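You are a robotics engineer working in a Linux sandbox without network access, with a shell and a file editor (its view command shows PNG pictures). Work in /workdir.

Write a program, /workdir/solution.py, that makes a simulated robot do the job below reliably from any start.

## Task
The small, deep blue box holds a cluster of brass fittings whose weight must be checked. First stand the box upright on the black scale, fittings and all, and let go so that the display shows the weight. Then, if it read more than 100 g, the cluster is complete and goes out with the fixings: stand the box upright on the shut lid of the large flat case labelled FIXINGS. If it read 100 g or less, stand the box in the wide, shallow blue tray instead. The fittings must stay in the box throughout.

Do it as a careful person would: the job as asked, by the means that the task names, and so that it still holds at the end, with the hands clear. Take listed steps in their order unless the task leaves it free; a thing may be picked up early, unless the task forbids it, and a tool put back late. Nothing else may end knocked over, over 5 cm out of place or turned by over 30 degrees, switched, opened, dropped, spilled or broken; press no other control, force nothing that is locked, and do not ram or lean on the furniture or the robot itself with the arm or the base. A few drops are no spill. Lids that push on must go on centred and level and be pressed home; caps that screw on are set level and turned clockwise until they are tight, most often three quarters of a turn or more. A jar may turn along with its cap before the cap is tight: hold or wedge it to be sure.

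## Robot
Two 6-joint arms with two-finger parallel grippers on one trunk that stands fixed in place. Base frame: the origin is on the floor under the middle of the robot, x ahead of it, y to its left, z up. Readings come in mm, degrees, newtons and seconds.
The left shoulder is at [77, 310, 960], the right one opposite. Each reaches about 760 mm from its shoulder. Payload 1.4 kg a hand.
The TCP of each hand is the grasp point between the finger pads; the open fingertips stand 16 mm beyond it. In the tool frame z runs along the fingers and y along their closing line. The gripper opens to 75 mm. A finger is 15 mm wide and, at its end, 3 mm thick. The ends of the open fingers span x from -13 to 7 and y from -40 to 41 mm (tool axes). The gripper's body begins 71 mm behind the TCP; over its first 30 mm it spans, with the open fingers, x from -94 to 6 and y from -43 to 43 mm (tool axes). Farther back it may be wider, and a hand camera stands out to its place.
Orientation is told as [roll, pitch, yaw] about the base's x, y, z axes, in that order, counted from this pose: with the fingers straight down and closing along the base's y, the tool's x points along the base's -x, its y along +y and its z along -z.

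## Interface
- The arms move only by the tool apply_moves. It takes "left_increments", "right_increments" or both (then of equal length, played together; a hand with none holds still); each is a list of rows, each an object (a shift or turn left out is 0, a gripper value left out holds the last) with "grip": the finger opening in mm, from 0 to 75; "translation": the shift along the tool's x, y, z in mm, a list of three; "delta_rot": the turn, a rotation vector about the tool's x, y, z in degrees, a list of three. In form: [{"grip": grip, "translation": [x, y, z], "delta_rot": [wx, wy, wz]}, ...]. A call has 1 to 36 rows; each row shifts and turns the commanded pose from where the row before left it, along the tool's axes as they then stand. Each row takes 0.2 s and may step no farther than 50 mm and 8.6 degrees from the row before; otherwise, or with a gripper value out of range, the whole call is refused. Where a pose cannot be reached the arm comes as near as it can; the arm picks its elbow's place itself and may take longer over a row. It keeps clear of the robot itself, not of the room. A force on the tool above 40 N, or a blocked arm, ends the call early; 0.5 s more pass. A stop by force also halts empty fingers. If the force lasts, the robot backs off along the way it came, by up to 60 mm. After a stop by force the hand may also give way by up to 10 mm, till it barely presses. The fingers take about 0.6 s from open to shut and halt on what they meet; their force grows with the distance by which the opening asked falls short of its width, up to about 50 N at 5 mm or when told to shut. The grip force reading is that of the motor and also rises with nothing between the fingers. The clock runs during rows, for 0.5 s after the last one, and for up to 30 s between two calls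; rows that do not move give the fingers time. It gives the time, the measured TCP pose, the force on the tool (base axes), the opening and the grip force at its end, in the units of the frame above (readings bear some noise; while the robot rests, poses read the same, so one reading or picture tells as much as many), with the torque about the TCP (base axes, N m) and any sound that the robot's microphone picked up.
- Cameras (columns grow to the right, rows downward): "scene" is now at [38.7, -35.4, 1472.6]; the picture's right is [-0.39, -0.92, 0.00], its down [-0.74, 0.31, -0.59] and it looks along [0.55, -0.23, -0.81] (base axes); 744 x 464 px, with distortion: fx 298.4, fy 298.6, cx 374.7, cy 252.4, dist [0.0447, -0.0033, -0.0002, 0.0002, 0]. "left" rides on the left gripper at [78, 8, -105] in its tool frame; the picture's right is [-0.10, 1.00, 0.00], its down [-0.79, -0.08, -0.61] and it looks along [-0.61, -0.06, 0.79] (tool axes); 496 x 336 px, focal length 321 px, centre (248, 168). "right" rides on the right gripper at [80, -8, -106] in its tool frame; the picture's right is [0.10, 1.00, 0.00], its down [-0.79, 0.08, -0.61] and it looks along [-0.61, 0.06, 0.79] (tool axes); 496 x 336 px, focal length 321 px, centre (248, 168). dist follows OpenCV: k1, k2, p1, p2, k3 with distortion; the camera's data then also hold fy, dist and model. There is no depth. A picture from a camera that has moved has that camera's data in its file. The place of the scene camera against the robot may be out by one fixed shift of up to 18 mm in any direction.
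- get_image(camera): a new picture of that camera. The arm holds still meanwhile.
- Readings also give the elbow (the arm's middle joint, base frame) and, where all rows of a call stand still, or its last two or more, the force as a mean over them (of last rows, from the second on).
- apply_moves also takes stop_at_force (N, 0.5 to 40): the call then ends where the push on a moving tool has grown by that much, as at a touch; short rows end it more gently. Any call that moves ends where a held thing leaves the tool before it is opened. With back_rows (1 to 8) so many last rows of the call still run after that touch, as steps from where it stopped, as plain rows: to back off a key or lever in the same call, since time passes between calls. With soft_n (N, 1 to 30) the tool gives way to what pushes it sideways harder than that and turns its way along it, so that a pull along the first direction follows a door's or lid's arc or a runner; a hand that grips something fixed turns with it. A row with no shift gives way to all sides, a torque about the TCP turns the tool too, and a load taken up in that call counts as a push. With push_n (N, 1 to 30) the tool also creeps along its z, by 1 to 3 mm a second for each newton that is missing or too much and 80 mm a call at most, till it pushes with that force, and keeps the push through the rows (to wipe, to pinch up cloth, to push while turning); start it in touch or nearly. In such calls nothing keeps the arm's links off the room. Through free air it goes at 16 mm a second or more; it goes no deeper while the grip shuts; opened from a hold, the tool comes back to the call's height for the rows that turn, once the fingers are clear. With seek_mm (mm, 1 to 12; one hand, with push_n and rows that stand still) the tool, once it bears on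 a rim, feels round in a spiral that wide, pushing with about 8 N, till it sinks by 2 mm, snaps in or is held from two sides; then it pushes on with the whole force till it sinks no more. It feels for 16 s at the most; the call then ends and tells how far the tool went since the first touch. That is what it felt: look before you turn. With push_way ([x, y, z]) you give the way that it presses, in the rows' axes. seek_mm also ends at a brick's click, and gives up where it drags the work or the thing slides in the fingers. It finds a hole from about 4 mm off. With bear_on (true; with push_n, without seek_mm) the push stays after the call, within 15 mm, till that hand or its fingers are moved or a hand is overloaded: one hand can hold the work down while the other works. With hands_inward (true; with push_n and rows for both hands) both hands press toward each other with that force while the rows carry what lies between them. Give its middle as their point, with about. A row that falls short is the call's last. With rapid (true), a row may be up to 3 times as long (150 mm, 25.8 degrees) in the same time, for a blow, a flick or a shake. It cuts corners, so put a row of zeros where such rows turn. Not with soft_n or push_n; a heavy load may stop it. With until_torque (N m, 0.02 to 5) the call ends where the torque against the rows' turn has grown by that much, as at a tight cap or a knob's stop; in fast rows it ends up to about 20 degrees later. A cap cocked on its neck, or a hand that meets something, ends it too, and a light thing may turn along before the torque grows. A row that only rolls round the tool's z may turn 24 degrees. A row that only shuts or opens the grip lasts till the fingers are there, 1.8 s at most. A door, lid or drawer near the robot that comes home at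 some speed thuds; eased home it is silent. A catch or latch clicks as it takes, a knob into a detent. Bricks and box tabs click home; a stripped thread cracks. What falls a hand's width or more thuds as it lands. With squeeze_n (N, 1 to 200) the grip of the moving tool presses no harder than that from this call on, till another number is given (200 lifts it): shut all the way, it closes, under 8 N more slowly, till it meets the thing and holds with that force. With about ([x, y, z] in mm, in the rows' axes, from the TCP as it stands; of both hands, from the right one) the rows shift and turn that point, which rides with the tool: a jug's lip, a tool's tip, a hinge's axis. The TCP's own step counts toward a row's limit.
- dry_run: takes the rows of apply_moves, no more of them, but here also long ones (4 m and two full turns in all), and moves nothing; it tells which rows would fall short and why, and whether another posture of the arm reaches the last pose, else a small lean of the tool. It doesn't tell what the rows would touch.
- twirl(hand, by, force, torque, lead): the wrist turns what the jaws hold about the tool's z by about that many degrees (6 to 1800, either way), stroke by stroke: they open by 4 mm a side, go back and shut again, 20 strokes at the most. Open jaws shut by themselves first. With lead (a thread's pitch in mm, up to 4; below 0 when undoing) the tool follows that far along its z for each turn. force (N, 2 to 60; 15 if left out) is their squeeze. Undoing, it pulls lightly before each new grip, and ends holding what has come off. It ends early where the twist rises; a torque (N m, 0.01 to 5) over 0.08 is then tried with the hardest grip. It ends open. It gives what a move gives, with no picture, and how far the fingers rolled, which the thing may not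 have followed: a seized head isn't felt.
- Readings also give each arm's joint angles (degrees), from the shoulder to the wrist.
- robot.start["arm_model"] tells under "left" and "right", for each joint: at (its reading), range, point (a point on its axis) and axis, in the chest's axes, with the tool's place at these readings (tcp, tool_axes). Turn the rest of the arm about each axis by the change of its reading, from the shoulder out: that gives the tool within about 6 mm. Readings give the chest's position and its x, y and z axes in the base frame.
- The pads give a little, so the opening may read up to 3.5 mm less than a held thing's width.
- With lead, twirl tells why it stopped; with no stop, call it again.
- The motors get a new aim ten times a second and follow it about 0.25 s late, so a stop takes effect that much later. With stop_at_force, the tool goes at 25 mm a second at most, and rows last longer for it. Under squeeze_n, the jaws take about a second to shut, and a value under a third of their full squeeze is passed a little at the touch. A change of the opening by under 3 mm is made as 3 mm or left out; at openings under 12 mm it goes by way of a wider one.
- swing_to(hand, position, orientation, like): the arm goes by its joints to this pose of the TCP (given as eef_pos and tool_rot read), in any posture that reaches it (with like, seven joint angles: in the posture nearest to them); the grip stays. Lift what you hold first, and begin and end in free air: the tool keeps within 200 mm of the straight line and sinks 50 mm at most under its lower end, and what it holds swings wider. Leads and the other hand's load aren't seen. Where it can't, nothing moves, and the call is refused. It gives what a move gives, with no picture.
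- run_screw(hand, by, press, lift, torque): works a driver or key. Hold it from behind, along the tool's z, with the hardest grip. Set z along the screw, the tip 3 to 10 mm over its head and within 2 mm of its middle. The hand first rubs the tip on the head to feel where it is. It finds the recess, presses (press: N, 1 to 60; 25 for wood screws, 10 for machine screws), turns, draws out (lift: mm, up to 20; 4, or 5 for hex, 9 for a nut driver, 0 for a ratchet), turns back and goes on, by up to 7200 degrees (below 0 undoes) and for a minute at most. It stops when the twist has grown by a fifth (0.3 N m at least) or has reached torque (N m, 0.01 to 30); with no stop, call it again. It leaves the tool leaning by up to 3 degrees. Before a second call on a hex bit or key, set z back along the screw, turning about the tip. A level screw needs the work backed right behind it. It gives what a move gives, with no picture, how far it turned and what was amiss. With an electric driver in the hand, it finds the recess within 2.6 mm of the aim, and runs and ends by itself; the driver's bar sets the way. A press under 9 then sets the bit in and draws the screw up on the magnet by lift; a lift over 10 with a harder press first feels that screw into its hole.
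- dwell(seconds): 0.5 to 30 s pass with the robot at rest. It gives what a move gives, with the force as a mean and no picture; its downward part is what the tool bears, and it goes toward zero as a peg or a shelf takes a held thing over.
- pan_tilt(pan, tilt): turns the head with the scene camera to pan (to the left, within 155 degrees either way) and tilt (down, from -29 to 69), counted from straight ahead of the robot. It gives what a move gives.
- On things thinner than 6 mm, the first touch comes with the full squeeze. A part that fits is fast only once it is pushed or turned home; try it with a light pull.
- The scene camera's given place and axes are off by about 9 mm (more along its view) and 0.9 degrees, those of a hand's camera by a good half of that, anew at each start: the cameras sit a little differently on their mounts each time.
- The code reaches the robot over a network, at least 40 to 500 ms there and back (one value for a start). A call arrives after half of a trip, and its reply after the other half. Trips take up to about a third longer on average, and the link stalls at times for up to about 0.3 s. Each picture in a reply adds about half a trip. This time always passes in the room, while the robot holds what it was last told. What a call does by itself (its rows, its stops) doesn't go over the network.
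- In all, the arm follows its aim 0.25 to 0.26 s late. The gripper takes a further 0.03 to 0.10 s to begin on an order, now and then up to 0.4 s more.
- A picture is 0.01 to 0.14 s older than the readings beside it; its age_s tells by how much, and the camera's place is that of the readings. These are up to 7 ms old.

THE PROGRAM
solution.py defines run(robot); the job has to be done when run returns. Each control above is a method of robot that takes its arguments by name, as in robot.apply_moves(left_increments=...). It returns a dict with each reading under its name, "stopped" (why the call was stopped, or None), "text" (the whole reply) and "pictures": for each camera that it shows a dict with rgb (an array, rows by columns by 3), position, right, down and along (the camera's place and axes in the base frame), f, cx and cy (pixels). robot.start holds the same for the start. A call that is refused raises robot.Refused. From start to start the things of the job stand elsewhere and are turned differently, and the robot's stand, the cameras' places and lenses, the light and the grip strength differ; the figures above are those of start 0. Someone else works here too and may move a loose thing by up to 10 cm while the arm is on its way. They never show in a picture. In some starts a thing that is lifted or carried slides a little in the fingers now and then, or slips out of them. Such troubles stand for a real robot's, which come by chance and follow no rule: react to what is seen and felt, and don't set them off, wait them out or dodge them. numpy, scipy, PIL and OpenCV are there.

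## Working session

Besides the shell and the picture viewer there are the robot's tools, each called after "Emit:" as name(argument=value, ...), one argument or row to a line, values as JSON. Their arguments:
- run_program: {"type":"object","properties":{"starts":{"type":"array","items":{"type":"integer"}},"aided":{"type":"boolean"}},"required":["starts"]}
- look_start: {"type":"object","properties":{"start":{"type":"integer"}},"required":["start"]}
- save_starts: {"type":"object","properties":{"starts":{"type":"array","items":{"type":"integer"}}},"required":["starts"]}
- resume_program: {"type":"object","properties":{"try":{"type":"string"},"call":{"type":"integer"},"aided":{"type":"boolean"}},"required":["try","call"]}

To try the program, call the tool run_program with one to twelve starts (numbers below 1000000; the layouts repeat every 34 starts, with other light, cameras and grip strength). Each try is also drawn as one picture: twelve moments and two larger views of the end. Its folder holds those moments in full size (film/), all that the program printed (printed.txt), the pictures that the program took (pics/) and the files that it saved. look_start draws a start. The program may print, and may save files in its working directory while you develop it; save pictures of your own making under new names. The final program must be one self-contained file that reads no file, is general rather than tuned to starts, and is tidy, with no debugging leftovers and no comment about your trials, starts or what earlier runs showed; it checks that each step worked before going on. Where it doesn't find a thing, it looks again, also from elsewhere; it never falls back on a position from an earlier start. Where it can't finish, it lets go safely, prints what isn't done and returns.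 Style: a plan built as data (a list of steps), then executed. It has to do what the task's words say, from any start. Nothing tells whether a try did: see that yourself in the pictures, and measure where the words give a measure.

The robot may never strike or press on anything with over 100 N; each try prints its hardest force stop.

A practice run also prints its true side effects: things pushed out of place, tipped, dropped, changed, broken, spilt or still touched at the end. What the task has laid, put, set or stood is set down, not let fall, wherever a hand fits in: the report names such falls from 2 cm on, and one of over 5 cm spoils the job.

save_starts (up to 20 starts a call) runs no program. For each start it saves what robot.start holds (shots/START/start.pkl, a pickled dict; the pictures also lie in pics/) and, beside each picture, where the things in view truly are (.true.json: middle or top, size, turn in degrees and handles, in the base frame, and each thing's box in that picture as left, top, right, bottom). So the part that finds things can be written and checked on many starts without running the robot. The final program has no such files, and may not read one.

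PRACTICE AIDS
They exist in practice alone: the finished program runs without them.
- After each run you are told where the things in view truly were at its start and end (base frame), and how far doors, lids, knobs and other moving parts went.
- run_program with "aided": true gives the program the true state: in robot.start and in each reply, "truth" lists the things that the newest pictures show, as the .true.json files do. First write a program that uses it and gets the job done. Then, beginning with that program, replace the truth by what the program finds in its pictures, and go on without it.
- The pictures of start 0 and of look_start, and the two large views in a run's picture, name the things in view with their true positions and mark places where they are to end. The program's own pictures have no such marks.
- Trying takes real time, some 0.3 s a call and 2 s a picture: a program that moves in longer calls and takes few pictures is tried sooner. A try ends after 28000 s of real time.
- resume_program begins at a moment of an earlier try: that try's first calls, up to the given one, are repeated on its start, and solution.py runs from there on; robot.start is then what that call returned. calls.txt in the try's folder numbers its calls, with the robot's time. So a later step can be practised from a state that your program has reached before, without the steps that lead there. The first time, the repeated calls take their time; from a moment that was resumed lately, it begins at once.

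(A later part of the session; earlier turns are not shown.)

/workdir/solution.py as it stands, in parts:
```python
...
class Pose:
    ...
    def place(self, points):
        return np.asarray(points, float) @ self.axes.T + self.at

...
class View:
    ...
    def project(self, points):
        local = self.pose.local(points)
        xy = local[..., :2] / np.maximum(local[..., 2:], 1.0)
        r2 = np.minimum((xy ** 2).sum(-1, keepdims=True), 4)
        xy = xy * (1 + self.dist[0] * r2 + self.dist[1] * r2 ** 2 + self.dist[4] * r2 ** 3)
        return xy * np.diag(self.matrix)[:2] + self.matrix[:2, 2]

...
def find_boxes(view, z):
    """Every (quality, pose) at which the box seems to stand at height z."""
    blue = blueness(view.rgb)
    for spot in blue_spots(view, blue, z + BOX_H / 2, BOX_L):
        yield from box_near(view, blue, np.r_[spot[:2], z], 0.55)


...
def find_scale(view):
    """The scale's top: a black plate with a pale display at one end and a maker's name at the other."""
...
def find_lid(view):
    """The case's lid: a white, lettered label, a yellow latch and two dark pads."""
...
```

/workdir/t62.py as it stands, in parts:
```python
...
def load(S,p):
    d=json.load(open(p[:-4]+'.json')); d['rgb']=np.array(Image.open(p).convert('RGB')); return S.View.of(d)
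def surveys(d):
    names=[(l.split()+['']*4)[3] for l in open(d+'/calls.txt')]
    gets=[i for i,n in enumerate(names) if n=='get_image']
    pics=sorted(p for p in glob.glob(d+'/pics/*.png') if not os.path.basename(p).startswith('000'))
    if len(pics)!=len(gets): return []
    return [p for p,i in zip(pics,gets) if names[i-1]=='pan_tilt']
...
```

Emit:
run_program(
  starts=[340,343,346,348,351,354,357,360,363,366,369,372],
)

```text
start 340: the program ran to its end; ended at 240 s after 164 calls; force stops 0; side effects: none; picture: runs/031_start340/film.png
truly, at the start (base frame, mm): junction box middle [480.0, 99.0, 770.0], turned 135.0 degrees; mixing scale middle [669.0, 151.0, 744.0], turned 120.0 degrees; organizer lid middle [539.0, -297.0, 799.0], turned to -0.0 degrees (shut 0.0, open 110.0); abrasive disc middle [272.0, -138.0, 766.0], turned 135.0 degrees; organizer latch middle [368.0, -227.0, 794.0], turned to -0.0 degrees (shut 0.0, open 70.0); abrasive disc carton middle [255.0, -163.0, 750.0], turned -135.0 degrees; masking tape roll middle [364.0, -46.0, 759.0], turned 135.0 degrees; wire nut middle [407.0, -322.0, 751.0], turned -177.0 degrees; corner bracket middle [463.0, -265.0, 759.0], turned 149.0 degrees; corner bracket middle [506.0, -223.0, 759.0], turned 164.0 degrees; driver bit middle [562.0, -166.0, 742.0], turned 135.0 degrees; screw organizer middle [539.0, -298.0, 766.0], turned -135.0 degrees; brass tee middle [492.0, 86.0, 746.0], turned 135.0 degrees; driver bit middle [604.0, -123.0, 742.0], turned 135.0 degrees; brass elbow middle [460.0, 117.0, 746.0], turned 135.0 degrees; wire nut middle [520.0, -435.0, 751.0], turned 140.0 degrees
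truly, at the end (base frame, mm): junction box middle [525.0, -285.0, 845.0], turned -178.0 degrees; mixing scale middle [669.0, 151.0, 744.0], turned 120.0 degrees; organizer lid middle [539.0, -297.0, 799.0], turned to -0.0 degrees (shut 0.0, open 110.0); wire nut middle [407.0, -322.0, 751.0], turned -177.0 degrees; wire nut middle [520.0, -435.0, 751.0], turned 140.0 degrees; organizer latch middle [368.0, -227.0, 794.0], turned to -0.0 degrees (shut 0.0, open 70.0)
truly, parts that move: organizer lid turns from 0 (shut) to 110 (open) degrees: -0 at the start, -0 to -0 on the way, -0 at the end; organizer latch turns from 0 (shut) to 70 (open) degrees: -0 at the start, -0 to -0 on the way, -0 at the end; mixing scale tare button slides from 0 (shut) to 2 (open) mm: -0 at the start, -0 to -0 on the way, -0 at the end
The scale reads 130 g.
Setback: the box has slid too far in the fingers.
Done.

start 343: the program ran to its end; ended at 166 s after 128 calls; force stops 0; side effects: none; picture: runs/031_start343/film.png
truly, at the start (base frame, mm): junction box middle [516.0, 135.0, 770.0], turned 135.0 degrees; mixing scale middle [665.0, 224.0, 744.0], turned -149.0 degrees; organizer lid middle [575.0, -261.0, 799.0], turned to -0.0 degrees (shut 0.0, open 110.0); abrasive disc middle [308.0, -103.0, 766.0], turned 135.0 degrees; organizer latch middle [403.0, -191.0, 794.0], turned to -0.0 degrees (shut 0.0, open 70.0); abrasive disc carton middle [290.0, -127.0, 750.0], turned -135.0 degrees; masking tape roll middle [400.0, -11.0, 759.0], turned 135.0 degrees; wire nut middle [442.0, -286.0, 751.0], turned -177.0 degrees; corner bracket middle [499.0, -230.0, 759.0], turned 149.0 degrees; driver bit middle [597.0, -130.0, 742.0], turned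 135.0 degrees; brass tee middle [527.0, 121.0, 746.0], turned 135.0 degrees; screw organizer middle [574.0, -263.0, 766.0], turned -135.0 degrees; brass elbow middle [495.0, 152.0, 746.0], turned 135.0 degrees; driver bit middle [640.0, -88.0, 742.0], turned 135.0 degrees; mixing scale tare button middle [574.0, 269.0, 754.0], slid to -0.0 (shut 0.0, open 2.0); wire nut middle [555.0, -400.0, 751.0], turned 140.0 degrees
truly, at the end (base frame, mm): junction box middle [568.0, -242.0, 845.0], turned -173.0 degrees; mixing scale middle [665.0, 224.0, 744.0], turned -148.0 degrees; organizer lid middle [575.0, -261.0, 799.0], turned to -0.0 degrees (shut 0.0, open 110.0); wire nut middle [442.0, -286.0, 751.0], turned -177.0 degrees
truly, parts that move: organizer lid turns from 0 (shut) to 110 (open) degrees: -0 at the start, -0 to -0 on the way, -0 at the end; organizer latch turns from 0 (shut) to 70 (open) degrees: -0 at the start, -0 to -0 on the way, -0 at the end; mixing scale tare button slides from 0 (shut) to 2 (open) mm: -0 at the start, -0 to -0 on the way, -0 at the end
The scale reads 130 g.
Done.

start 346: the program ran to its end; ended at 195 s after 142 calls; force stops 0; side effects: none; picture: runs/031_start346/film.png
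truly, at the start (base frame, mm): junction box middle [516.0, 135.0, 770.0], turned 135.0 degrees; mixing scale middle [682.0, 233.0, 744.0], turned 43.0 degrees; organizer lid middle [575.0, -261.0, 799.0], turned to -0.0 degrees (shut 0.0, open 110.0); abrasive disc middle [308.0, -103.0, 766.0], turned 135.0 degrees; organizer latch middle [403.0, -191.0, 794.0], turned to -0.0 degrees (shut 0.0, open 70.0); abrasive disc carton middle [290.0, -127.0, 750.0], turned -135.0 degrees; masking tape roll middle [400.0, -11.0, 759.0], turned 135.0 degrees; brass tee middle [527.0, 121.0, 746.0], turned 135.0 degrees; wire nut middle [442.0, -286.0, 751.0], turned -177.0 degrees; corner bracket middle [541.0, -187.0, 759.0], turned 164.0 degrees; driver bit middle [597.0, -130.0, 742.0], turned 135.0 degrees; screw organizer middle [574.0, -263.0, 766.0], turned -135.0 degrees; driver bit middle [640.0, -88.0, 742.0], turned 135.0 degrees; wire nut middle [555.0, -400.0, 751.0], turned 140.0 degrees
truly, at the end (base frame, mm): junction box middle [568.0, -234.0, 845.0], turned -173.0 degrees; mixing scale middle [682.0, 233.0, 744.0], turned 43.0 degrees; organizer lid middle [575.0, -261.0, 799.0], turned to -0.0 degrees (shut 0.0, open 110.0); wire nut middle [442.0, -286.0, 751.0], turned -177.0 degrees
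truly, parts that move: organizer lid turns from 0 (shut) to 110 (open) degrees: -0 at the start, -0 to -0 on the way, -0 at the end; organizer latch turns from 0 (shut) to 70 (open) degrees: -0 at the start, -0 to -0 on the way, -0 at the end; mixing scale tare button slides from 0 (shut) to 2 (open) mm: -0 at the start, -0 to -0 on the way, -0 at the end
The scale reads 130 g.
Done.

start 348: the program ran to its end; ended at 156 s after 124 calls; force stops 0; side effects: none; picture: runs/031_start348/film.png
truly, at the start (base frame, mm): junction box middle [516.0, 135.0, 770.0], turned 135.0 degrees; mixing scale middle [655.0, 252.0, 744.0], turned 132.0 degrees; organizer lid middle [575.0, -261.0, 799.0], turned to -0.0 degrees (shut 0.0, open 110.0); abrasive disc middle [308.0, -103.0, 766.0], turned 135.0 degrees; organizer latch middle [403.0, -191.0, 794.0], turned to -0.0 degrees (shut 0.0, open 70.0); abrasive disc carton middle [290.0, -127.0, 750.0], turned -135.0 degrees; masking tape roll middle [400.0, -11.0, 759.0], turned 135.0 degrees; wire nut middle [442.0, -286.0, 751.0], turned -177.0 degrees; corner bracket middle [499.0, -230.0, 759.0], turned 149.0 degrees; corner bracket middle [541.0, -187.0, 759.0], turned 164.0 degrees; screw organizer middle [574.0, -263.0, 766.0], turned -135.0 degrees; brass tee middle [527.0, 121.0, 746.0], turned 135.0 degrees; driver bit middle [640.0, -88.0, 742.0], turned 135.0 degrees; wire nut middle [555.0, -400.0, 751.0], turned 140.0 degrees; corner bracket middle [612.0, -343.0, 759.0], turned 142.0 degrees
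truly, at the end (base frame, mm): junction box middle [564.0, -236.0, 845.0], turned -173.0 degrees; mixing scale middle [655.0, 252.0, 744.0], turned 132.0 degrees; organizer lid middle [575.0, -261.0, 799.0], turned to -0.0 degrees (shut 0.0, open 110.0); wire nut middle [442.0, -286.0, 751.0], turned -177.0 degrees
truly, parts that move: organizer lid turns from 0 (shut) to 110 (open) degrees: -0 at the start, -0 to -0 on the way, -0 at the end; organizer latch turns from 0 (shut) to 70 (open) degrees: -0 at the start, -0 to -0 on the way, -0 at the end; mixing scale tare button slides from 0 (shut) to 2 (open) mm: -0 at the start, -0 to -0 on the way, -0 at the end
The scale reads 130 g.
Done.

start 351: the program ran to its end; ended at 130 s after 90 calls; force stops 0; side effects: none; picture: runs/031_start351/film.png
truly, at the start (base frame, mm): junction box middle [551.0, 170.0, 770.0], turned 135.0 degrees; mixing scale middle [677.0, 277.0, 744.0], turned -38.0 degrees; organizer lid middle [610.0, -226.0, 799.0], turned to -0.0 degrees (shut 0.0, open 110.0); abrasive disc middle [343.0, -67.0, 766.0], turned 135.0 degrees; abrasive disc carton middle [325.0, -92.0, 750.0], turned -135.0 degrees; organizer latch middle [439.0, -156.0, 794.0], turned to -0.0 degrees (shut 0.0, open 70.0); masking tape roll middle [435.0, 25.0, 759.0], turned 135.0 degrees; wire nut middle [477.0, -251.0, 751.0], turned -177.0 degrees; brass tee middle [562.0, 157.0, 746.0], turned 135.0 degrees; corner bracket middle [534.0, -194.0, 759.0], turned 149.0 degrees; corner bracket middle [576.0, -152.0, 759.0], turned 164.0 degrees; screw organizer middle [609.0, -228.0, 766.0], turned -135.0 degrees; mixing scale tare button middle [669.0, 175.0, 754.0], slid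 to -0.0 (shut 0.0, open 2.0); driver bit middle [675.0, -53.0, 742.0], turned 135.0 degrees; wire nut middle [590.0, -364.0, 751.0], turned 140.0 degrees
truly, at the end (base frame, mm): junction box middle [594.0, -188.0, 845.0], turned 138.0 degrees; mixing scale middle [677.0, 277.0, 744.0], turned -38.0 degrees; organizer lid middle [610.0, -226.0, 799.0], turned to -0.0 degrees (shut 0.0, open 110.0)
truly, parts that move: organizer lid turns from 0 (shut) to 110 (open) degrees: -0 at the start, -0 to -0 on the way, -0 at the end; organizer latch turns from 0 (shut) to 70 (open) degrees: -0 at the start, -0 to -0 on the way, -0 at the end; mixing scale tare button slides from 0 (shut) to 2 (open) mm: -0 at the start, -0 to -0 on the way, -0 at the end
The scale reads 130 g.
Done.

start 354: the program ran to its end; ended at 202 s after 152 calls; force stops 0; side effects: none; picture: runs/031_start354/film.png
truly, at the start (base frame, mm): junction box middle [516.0, 135.0, 770.0], turned 135.0 degrees; mixing scale middle [687.0, 206.0, 744.0], turned -130.0 degrees; organizer lid middle [575.0, -261.0, 799.0], turned to -0.0 degrees (shut 0.0, open 110.0); abrasive disc middle [308.0, -103.0, 766.0], turned 135.0 degrees; organizer latch middle [403.0, -191.0, 794.0], turned to -0.0 degrees (shut 0.0, open 70.0); abrasive disc carton middle [290.0, -127.0, 750.0], turned -135.0 degrees; masking tape roll middle [400.0, -11.0, 759.0], turned 135.0 degrees; wire nut middle [442.0, -286.0, 751.0], turned -177.0 degrees; corner bracket middle [541.0, -187.0, 759.0], turned 164.0 degrees; screw organizer middle [574.0, -263.0, 766.0], turned -135.0 degrees; brass tee middle [527.0, 121.0, 746.0], turned 135.0 degrees; brass elbow middle [495.0, 152.0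, 746.0], turned 135.0 degrees; driver bit middle [640.0, -88.0, 742.0], turned 135.0 degrees; wire nut middle [555.0, -400.0, 751.0], turned 140.0 degrees; corner bracket middle [612.0, -343.0, 759.0], turned 142.0 degrees
truly, at the end (base frame, mm): junction box middle [561.0, -247.0, 845.0], turned -175.0 degrees; mixing scale middle [687.0, 206.0, 744.0], turned -130.0 degrees; organizer lid middle [575.0, -261.0, 799.0], turned to -0.0 degrees (shut 0.0, open 110.0)
truly, parts that move: organizer lid turns from 0 (shut) to 110 (open) degrees: -0 at the start, -0 to -0 on the way, -0 at the end; organizer latch turns from 0 (shut) to 70 (open) degrees: -0 at the start, -0 to -0 on the way, -0 at the end; mixing scale tare button slides from 0 (shut) to 2 (open) mm: -0 at the start, -0 to -0 on the way, -0 at the end
Setback: the left arm was stopped: stopped in row 4 (left hand): the held thing left the tool; the commanded pose is now the measured one.
The scale reads 130 g.
Done.

start 357: the program ran to its end; ended at 226 s after 132 calls; force stops 0; side effects: none; picture: runs/031_start357/film.png
truly, at the start (base frame, mm): junction box middle [586.0, 135.0, 770.0], turned 135.0 degrees; mixing scale middle [721.0, 276.0, 744.0], turned -136.0 degrees; organizer lid middle [645.0, -261.0, 799.0], turned to -0.0 degrees (shut 0.0, open 110.0); abrasive disc middle [378.0, -103.0, 766.0], turned 135.0 degrees; abrasive disc carton middle [361.0, -127.0, 750.0], turned -135.0 degrees; organizer latch middle [474.0, -191.0, 794.0], turned to -0.0 degrees (shut 0.0, open 70.0); masking tape roll middle [470.0, -11.0, 759.0], turned 135.0 degrees; corner bracket middle [569.0, -230.0, 759.0], turned 149.0 degrees; corner bracket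 middle [612.0, -187.0, 759.0], turned 164.0 degrees; screw organizer middle [645.0, -263.0, 766.0], turned -135.0 degrees
truly, at the end (base frame, mm): junction box middle [634.0, -243.0, 845.0], turned -176.0 degrees; mixing scale middle [721.0, 276.0, 744.0], turned -136.0 degrees; organizer lid middle [645.0, -261.0, 799.0], turned to -0.0 degrees (shut 0.0, open 110.0)
truly, parts that move: organizer lid turns from 0 (shut) to 110 (open) degrees: -0 at the start, -0 to -0 on the way, -0 at the end; organizer latch turns from 0 (shut) to 70 (open) degrees: -0 at the start, -0 to -0 on the way, -0 at the end; mixing scale tare button slides from 0 (shut) to 2 (open) mm: -0 at the start, -0 to -0 on the way, -0 at the end
The scale reads 130 g.
Done.

start 360: the program ran to its end; ended at 125 s after 92 calls; force stops 0; side effects: none; picture: runs/031_start360/film.png
truly, at the start (base frame, mm): junction box middle [480.0, 99.0, 770.0], turned 135.0 degrees; mixing scale middle [621.0, 175.0, 744.0], turned 134.0 degrees; organizer lid middle [539.0, -297.0, 799.0], turned to -0.0 degrees (shut 0.0, open 110.0); organizer latch middle [368.0, -227.0, 794.0], turned to -0.0 degrees (shut 0.0, open 70.0); abrasive disc middle [272.0, -138.0, 766.0], turned 135.0 degrees; abrasive disc carton middle [255.0, -163.0, 750.0], turned -135.0 degrees; masking tape roll middle [364.0, -46.0, 759.0], turned 135.0 degrees; corner bracket middle [463.0, -265.0, 759.0], turned 149.0 degrees; wire nut middle [407.0, -322.0, 751.0], turned -177.0 degrees; corner bracket middle [506.0, -223.0, 759.0], turned 164.0 degrees; driver bit middle [562.0, -166.0, 742.0], turned 135.0 degrees; screw organizer middle [539.0, -298.0, 766.0], turned -135.0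 degrees; brass elbow middle [460.0, 117.0, 746.0], turned 135.0 degrees; brass tee middle [492.0, 86.0, 746.0], turned 135.0 degrees; driver bit middle [604.0, -123.0, 742.0], turned 135.0 degrees; wire nut middle [520.0, -435.0, 751.0], turned 140.0 degrees
truly, at the end (base frame, mm): junction box middle [513.0, -257.0, 845.0], turned 129.0 degrees; mixing scale middle [621.0, 175.0, 744.0], turned 134.0 degrees; organizer lid middle [539.0, -297.0, 799.0], turned to -0.0 degrees (shut 0.0, open 110.0); wire nut middle [407.0, -322.0, 751.0], turned -177.0 degrees; organizer latch middle [368.0, -227.0, 794.0], turned to -0.0 degrees (shut 0.0, open 70.0); wire nut middle [520.0, -435.0, 751.0], turned 140.0 degrees
truly, parts that move: organizer lid turns from 0 (shut) to 110 (open) degrees: -0 at the start, -0 to -0 on the way, -0 at the end; organizer latch turns from 0 (shut) to 70 (open) degrees: -0 at the start, -0 to -0 on the way, -0 at the end; mixing scale tare button slides from 0 (shut) to 2 (open) mm: -0 at the start, -0 to -0 on the way, -0 at the end
The scale reads 130 g.
Done.

start 363: the program ran to its end; ended at 266 s after 196 calls; force stops 0; side effects: none; picture: runs/031_start363/film.png
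truly, at the start (base frame, mm): junction box middle [480.0, 99.0, 770.0], turned 135.0 degrees; mixing scale middle [649.0, 225.0, 744.0], turned 52.0 degrees; organizer lid middle [539.0, -297.0, 799.0], turned to -0.0 degrees (shut 0.0, open 110.0); abrasive disc middle [272.0, -138.0, 766.0], turned 135.0 degrees; masking tape roll middle [364.0, -46.0, 759.0], turned 135.0 degrees; organizer latch middle [368.0, -227.0, 794.0], turned to -0.0 degrees (shut 0.0, open 70.0); abrasive disc carton middle [255.0, -163.0, 750.0], turned -135.0 degrees; corner bracket middle [463.0, -265.0, 759.0], turned 149.0 degrees; corner bracket middle [506.0, -223.0, 759.0], turned 164.0 degrees; wire nut middle [407.0, -322.0, 751.0], turned -177.0 degrees; brass tee middle [492.0, 86.0, 746.0], turned 135.0 degrees; brass elbow middle [460.0, 117.0, 746.0], turned 135.0 degrees; driver bit middle [604.0, -123.0, 742.0], turned 135.0 degrees; screw organizer middle [539.0, -298.0, 766.0], turned -135.0 degrees; corner bracket middle [619.0, -336.0, 759.0], turned -166.0 degrees; corner bracket middle [576.0, -378.0, 759.0], turned 142.0 degrees
truly, at the end (base frame, mm): junction box middle [520.0, -288.0, 845.0], turned -177.0 degrees; mixing scale middle [649.0, 225.0, 744.0], turned 52.0 degrees; organizer lid middle [539.0, -297.0, 799.0], turned to -0.0 degrees (shut 0.0, open 110.0); wire nut middle [407.0, -322.0, 751.0], turned -177.0 degrees; wire nut middle [520.0, -435.0, 751.0], turned 140.0 degrees; organizer latch middle [368.0, -227.0, 794.0], turned to -0.0 degrees (shut 0.0, open 70.0)
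truly, parts that move: organizer lid turns from 0 (shut) to 110 (open) degrees: -0 at the start, -0 to -0 on the way, -0 at the end; organizer latch turns from 0 (shut) to 70 (open) degrees: -0 at the start, -0 to -0 on the way, -0 at the end; mixing scale tare button slides from 0 (shut) to 2 (open) mm: -0 at the start, -0 to -0 on the way, -0 at the end
The scale reads 130 g.
Setback: the box has slid too far in the fingers.
Setback: the box has slid too far in the fingers.
Done.

start 366: the program ran to its end; ended at 129 s after 86 calls; force stops 0; side effects: none; picture: runs/031_start366/film.png
truly, at the start (base frame, mm): junction box middle [516.0, 205.0, 770.0], turned 135.0 degrees; mixing scale middle [677.0, 248.0, 744.0], turned -131.0 degrees; organizer lid middle [575.0, -191.0, 799.0], turned to -0.0 degrees (shut 0.0, open 110.0); abrasive disc middle [308.0, -32.0, 766.0], turned 135.0 degrees; abrasive disc carton middle [290.0, -57.0, 750.0], turned -135.0 degrees; organizer latch middle [403.0, -121.0, 794.0], turned to -0.0 degrees (shut 0.0, open 70.0); masking tape roll middle [400.0, 60.0, 759.0], turned 135.0 degrees; brass elbow middle [495.0, 223.0, 746.0], turned 135.0 degrees; brass tee middle [527.0, 192.0, 746.0], turned 135.0 degrees; wire nut middle [442.0, -216.0, 751.0], turned -177.0 degrees; mixing scale tare button middle [576.0, 262.0, 754.0], slid to -0.0 (shut 0.0, open 2.0); corner bracket middle [499.0, -159.0, 759.0], turned 149.0 degrees; corner bracket middle [541.0, -117.0, 759.0], turned 164.0 degrees; screw organizer middle [574.0, -192.0, 766.0], turned -135.0 degrees; driver bit middle [640.0, -17.0, 742.0], turned 135.0 degrees; wire nut middle [555.0, -329.0, 751.0], turned 140.0 degrees
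truly, at the end (base frame, mm): junction box middle [573.0, -162.0, 845.0], turned 138.0 degrees; mixing scale middle [677.0, 248.0, 744.0], turned -130.0 degrees; organizer lid middle [575.0, -191.0, 799.0], turned to -0.0 degrees (shut 0.0, open 110.0); wire nut middle [513.0, -371.0, 751.0], turned -179.0 degrees
truly, parts that move: organizer lid turns from 0 (shut) to 110 (open) degrees: -0 at the start, -0 to -0 on the way, -0 at the end; organizer latch turns from 0 (shut) to 70 (open) degrees: -0 at the start, -0 to -0 on the way, -0 at the end; mixing scale tare button slides from 0 (shut) to 2 (open) mm: -0 at the start, -0 to -0 on the way, -0 at the end
The scale reads 130 g.
Done.

start 369: the program ran to its end; ended at 197 s after 149 calls; force stops 0; side effects: none; picture: runs/031_start369/film.png
truly, at the start (base frame, mm): junction box middle [480.0, 170.0, 770.0], turned 135.0 degrees; mixing scale middle [680.0, 217.0, 744.0], turned 137.0 degrees; organizer lid middle [539.0, -226.0, 799.0], turned to -0.0 degrees (shut 0.0, open 110.0); abrasive disc middle [272.0, -67.0, 766.0], turned 135.0 degrees; organizer latch middle [368.0, -156.0, 794.0], turned to -0.0 degrees (shut 0.0, open 70.0); abrasive disc carton middle [255.0, -92.0, 750.0], turned -135.0 degrees; masking tape roll middle [364.0, 25.0, 759.0], turned 135.0 degrees; brass elbow middle [460.0, 187.0, 746.0], turned 135.0 degrees; wire nut middle [407.0, -251.0, 751.0], turned -177.0 degrees; corner bracket middle [463.0, -194.0, 759.0], turned 149.0 degrees; brass tee middle [492.0, 157.0, 746.0], turned 135.0 degrees; corner bracket middle [506.0, -152.0, 759.0], turned 164.0 degrees; driver bit middle [562.0, -95.0, 742.0], turned 135.0 degrees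; screw organizer middle [539.0, -228.0, 766.0], turned -135.0 degrees; driver bit middle [604.0, -53.0, 742.0], turned 135.0 degrees
truly, at the end (base frame, mm): junction box middle [503.0, -213.0, 845.0], turned 131.0 degrees; mixing scale middle [680.0, 217.0, 744.0], turned 137.0 degrees; organizer lid middle [539.0, -226.0, 799.0], turned to -0.0 degrees (shut 0.0, open 110.0); wire nut middle [477.0, -407.0, 751.0], turned -179.0 degrees
truly, parts that move: organizer lid turns from 0 (shut) to 110 (open) degrees: -0 at the start, -0 to -0 on the way, -0 at the end; organizer latch turns from 0 (shut) to 70 (open) degrees: -0 at the start, -0 to -0 on the way, -0 at the end; mixing scale tare button slides from 0 (shut) to 2 (open) mm: -0 at the start, -0 to -0 on the way, -0 at the end
Setback: the left arm was stopped: stopped in row 4 (left hand): the held thing left the tool; the commanded pose is now the measured one.
Setback: the box has slid too far in the fingers.
The scale reads 130 g.
Done.

start 372: the program ran to its end; ended at 175 s after 136 calls; force stops 0; side effects: none; picture: runs/031_start372/film.png
truly, at the start (base frame, mm): junction box middle [516.0, 135.0, 770.0], turned 135.0 degrees; mixing scale middle [668.0, 218.0, 744.0], turned -125.0 degrees; organizer lid middle [575.0, -261.0, 799.0], turned to -0.0 degrees (shut 0.0, open 110.0); organizer latch middle [403.0, -191.0, 794.0], turned to -0.0 degrees (shut 0.0, open 70.0); abrasive disc middle [308.0, -103.0, 766.0], turned 135.0 degrees; abrasive disc carton middle [290.0, -127.0, 750.0], turned -135.0 degrees; masking tape roll middle [400.0, -11.0, 759.0], turned 135.0 degrees; wire nut middle [442.0, -286.0, 751.0], turned -177.0 degrees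; corner bracket middle [499.0, -230.0, 759.0], turned 149.0 degrees; corner bracket middle [541.0, -187.0, 759.0], turned 164.0 degrees; driver bit middle [597.0, -130.0, 742.0], turned 135.0 degrees; screw organizer middle [574.0, -263.0, 766.0], turned -135.0 degrees; driver bit middle [640.0, -88.0, 742.0], turned 135.0 degrees; brass tee middle [527.0, 121.0, 746.0], turned 135.0 degrees; wire nut middle [555.0, -400.0, 751.0], turned 140.0 degrees
truly, at the end (base frame, mm): junction box middle [561.0, -237.0, 845.0], turned -172.0 degrees; mixing scale middle [668.0, 218.0, 744.0], turned -125.0 degrees; organizer lid middle [575.0, -261.0, 799.0], turned to -0.0 degrees (shut 0.0, open 110.0); wire nut middle [442.0, -286.0, 751.0], turned -177.0 degrees
truly, parts that move: organizer lid turns from 0 (shut) to 110 (open) degrees: -0 at the start, -0 to -0 on the way, -0 at the end; organizer latch turns from 0 (shut) to 70 (open) degrees: -0 at the start, -0 to -0 on the way, -0 at the end; mixing scale tare button slides from 0 (shut) to 2 (open) mm: -0 at the start, -0 to -0 on the way, -0 at the end
The scale reads 130 g.
Done.
```

```bash
cd /workdir && cat > t67.py <<'EOF'
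import glob,sys,numpy as np,cv2
from PIL import Image
import solution as S
from t62 import surveys,load
tiles=[]
for d in sorted(glob.glob('runs/'+sys.argv[1])):
    P=surveys(d); V=[load(S,p) for p in P]
    sc=S.find_scale(V[0]); lid=S.find_lid(V[0])
    on=[v for v in V if any(np.linalg.norm(b.at-sc.at)<50 for q,b in S.find_boxes(v,S.SCALE_Z))]
    def crop(v,at,txt):
        c=v.project(at).astype(int); im=cv2.resize(v.rgb[c[1]-52:c[1]+48,c[0]-53:c[0]+53],(265,250),interpolation=cv2.INTER_CUBIC)
        im=(255*(im/255.)**0.75).astype(np.uint8)
        return cv2.putText(im,txt,(4,16),0,0.55,(255,255,0),2)
    tiles.append(np.hstack([crop(on[0],sc.at,d[-3:]+' weighed'),crop(V[-1],lid.place([0,-30,20]),'end')]))
Image.fromarray(np.vstack([np.hstack(tiles[i:i+3]) for i in range(0,12,3)])).save('look67.png')
EOF
python3 t67.py '031*'; md5sum solution.py runs/031_start372/solution.py; grep -n "#" solution.py | grep -v "^[0-9]*:[.:+#]* [.:+#]* " | cut -c1-150
```

```text
284191aef669bf0a7677b8026a7aac4e  solution.py
284191aef669bf0a7677b8026a7aac4e  runs/031_start372/solution.py
18:# The bench and the things on it. Rectangles are (x, y, length, width) in the thing's own frame.
32:# Outline of one open finger as its camera sees it, in tool axes; FINGER[3] is the tip.
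50:# ---------------------------------------------------------------- geometry
172:# ---------------------------------------------------------------- finding things
505:# ---------------------------------------------------------------- reading the display
523:GLYPHS = {sign: np.float32([[".:+#".index(dot) / 3 for dot in line.split()[i]] for line in GLYPH_ART.split("\n")[1:-1]])
572:# ---------------------------------------------------------------- the arm
575:LEAST_BEND, EASY_BEND = 34.0, 45.0  # of the elbow: the straighter the arm, the more it sways
765:# ---------------------------------------------------------------- the job
794:LID = Thing("lid", find_lid, (LID_L, LID_W), LID_Z - 4, LID_Z)  # its label stands 9 mm higher than the rest
807:# Ways to grip the box by its long sides, the surest first:
808:# (cost, tilt of the fingers, how far short of the box's middle, height over its foot).
812:HOVER = BOX_H + 44  # of the open fingers over the box's foot
813:CLEARANCE = 42.0  # of the carried box over what it passes: room to slide in the fingers, yet not far to fall
814:LEAST_DEPTH = 10.0  # of the grip point under the rim, for a sure hold
1167:# ---------------------------------------------------------------- the planTraceback (most recent call last):
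  File "/workdir/t67.py", line 9, in <module>
    on=[v for v in V if any(np.linalg.norm(b.at-sc.at)<50 for q,b in S.find_boxes(v,S.SCALE_Z))]
                        ~~~^^^^^^^^^^^^^^^^^^^^^^^^^^^^^^^^^^^^^^^^^^^^^^^^^^^^^^^^^^^^^^^^^^^^
  File "/workdir/t67.py", line 9, in <genexpr>
    on=[v for v in V if any(np.linalg.norm(b.at-sc.at)<50 for q,b in S.find_boxes(v,S.SCALE_Z))]
                                                ^^^^^
AttributeError: 'NoneType' object has no attribute 'at'
```

View /workdir/look67.png

```text
The path /workdir/look67.png does not exist. Please provide a valid path.
```

```bash
cd /workdir && md5sum solution.py solution_v6_final.py && cat t67.py && ls runs | tail -15 && wc -l solution.py
```

```text
284191aef669bf0a7677b8026a7aac4e  solution.py
284191aef669bf0a7677b8026a7aac4e  solution_v6_final.py
import glob,sys,numpy as np,cv2
from PIL import Image
import solution as S
from t62 import surveys,load
tiles=[]
for d in sorted(glob.glob('runs/'+sys.argv[1])):
    P=surveys(d); V=[load(S,p) for p in P]
    sc=S.find_scale(V[0]); lid=S.find_lid(V[0])
    on=[v for v in V if any(np.linalg.norm(b.at-sc.at)<50 for q,b in S.find_boxes(v,S.SCALE_Z))]
    def crop(v,at,txt):
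        c=v.project(at).astype(int); im=cv2.resize(v.rgb[c[1]-52:c[1]+48,c[0]-53:c[0]+53],(265,250),interpolation=cv2.INTER_CUBIC)
        im=(255*(im/255.)**0.75).astype(np.uint8)
        return cv2.putText(im,txt,(4,16),0,0.55,(255,255,0),2)
    tiles.append(np.hstack([crop(on[0],sc.at,d[-3:]+' weighed'),crop(V[-1],lid.place([0,-30,20]),'end')]))
Image.fromarray(np.vstack([np.hstack(tiles[i:i+3]) for i in range(0,12,3)])).save('look67.png')
030_start273
030_start284
030_start292
031_start340
031_start343
031_start346
031_start348
031_start351
031_start354
031_start357
031_start360
031_start363
031_start366
031_start369
031_start372
1229 solution.py
```

```bash
cd /workdir && cat > t68.py <<'EOF'
import glob,sys,numpy as np,cv2
from PIL import Image
import solution as S
from t62 import surveys,load
tiles=[]
for d in sorted(glob.glob('runs/'+sys.argv[1])):
    P=surveys(d); V=[load(S,p) for p in P]
    scs=[S.find_scale(v) for v in V]; lids=[S.find_lid(v) for v in V]
    print(d,len(V),'scale',[s is not None for s in scs],'lid',[s is not None for s in lids])
    sc=next(s for s in scs if s is not None); lid=next(s for s in lids if s is not None)
    on=[v for v in V if any(np.linalg.norm(b.at-sc.at)<50 for q,b in S.find_boxes(v,S.SCALE_Z))]
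    def crop(v,at,txt):
        c=v.project(at).astype(int)
        big=cv2.copyMakeBorder(v.rgb,100,100,100,100,cv2.BORDER_CONSTANT); c=c+100
        im=cv2.resize(big[c[1]-52:c[1]+48,c[0]-53:c[0]+53],(265,250),interpolation=cv2.INTER_CUBIC)
        im=(255*(im/255.)**0.75).astype(np.uint8)
        return cv2.putText(im,txt,(4,16),0,0.55,(255,255,0),2)
    tiles.append(np.hstack([crop(on[0] if on else V[0],sc.at,d[-3:]+(' weighed' if on else ' ??')),crop(V[-1],lid.place([0,-30,20]),'end')]))
Image.fromarray(np.vstack([np.hstack(tiles[i:i+3]) for i in range(0,12,3)])).save('look68.png')
EOF
python3 t68.py '031*'
```

```text
runs/031_start340 8 scale [True, False, False, False, True, True, True, True] lid [True, True, True, True, True, True, True, True]
runs/031_start343 6 scale [True, False, False, True, True, True] lid [True, True, True, True, True, True]
runs/031_start346 8 scale [False, False, True, False, False, True, True, True] lid [True, True, True, True, True, True, True, False]
runs/031_start348 6 scale [True, False, False, True, True, True] lid [True, True, True, True, True, True]
runs/031_start351 4 scale [True, False, False, True] lid [True, True, True, False]
runs/031_start354 7 scale [True, True, False, False, True, True, True] lid [True, True, True, True, True, True, True]
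runs/031_start357 6 scale [True, False, False, True, True, True] lid [True, True, True, True, True, True]
runs/031_start360 4 scale [True, False, False, True] lid [True, True, True, True]
runs/031_start363 8 scale [True, False, False, False, False, True, True, True] lid [True, True, True, True, True, True, True, True]
runs/031_start366 4 scale [True, False, False, True] lid [True, True, True, True]
runs/031_start369 7 scale [True, True, True, False, False, False, True] lid [True, True, True, True, True, True, True]
runs/031_start372 6 scale [True, False, False, True, True, True] lid [True, True, True, True, True, True]
```

View /workdir/look68.png

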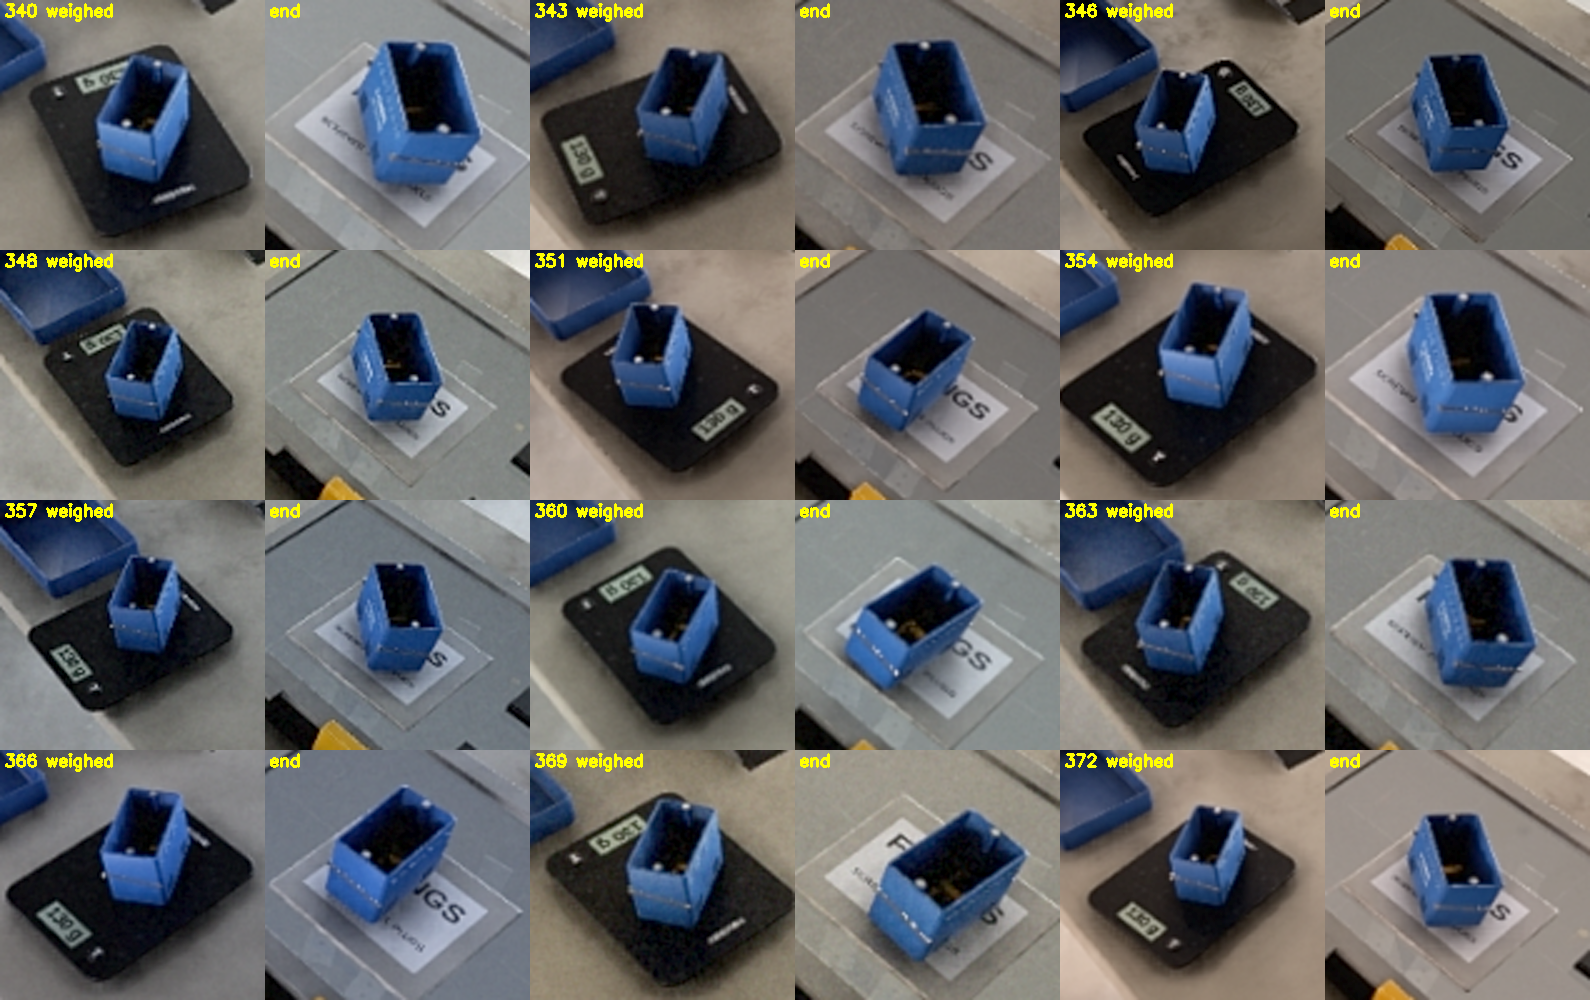

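```bash
cd /workdir && cat runs/031_start346/printed.txt; echo ------; cat runs/031_start346/calls.txt | head -30
```

```text
The scale reads 130 g.
Done.
------
1 4.4 s apply_moves
2 7.7 s apply_moves
3 8.9 s dwell
4 9.1 s get_image
5 10.4 s dwell
6 10.6 s get_image
7 12.2 s pan_tilt
8 12.3 s get_image
9 15.2 s pan_tilt
10 15.4 s get_image
11 18.6 s pan_tilt
12 18.7 s get_image
13 24.9 s apply_moves
14 26.1 s dwell
15 26.2 s get_image
16 26.6 s get_image
17 28.5 s apply_moves
18 29.7 s dwell
19 29.9 s get_image
20 31.3 s apply_moves
21 32.2 s apply_moves
22 34.5 s apply_moves
23 35.4 s apply_moves
24 36.6 s dwell
25 36.7 s get_image
26 38.7 s apply_moves
27 40.3 s apply_moves
28 41.3 s apply_moves
29 42.5 s dwell
30 42.7 s get_image
```

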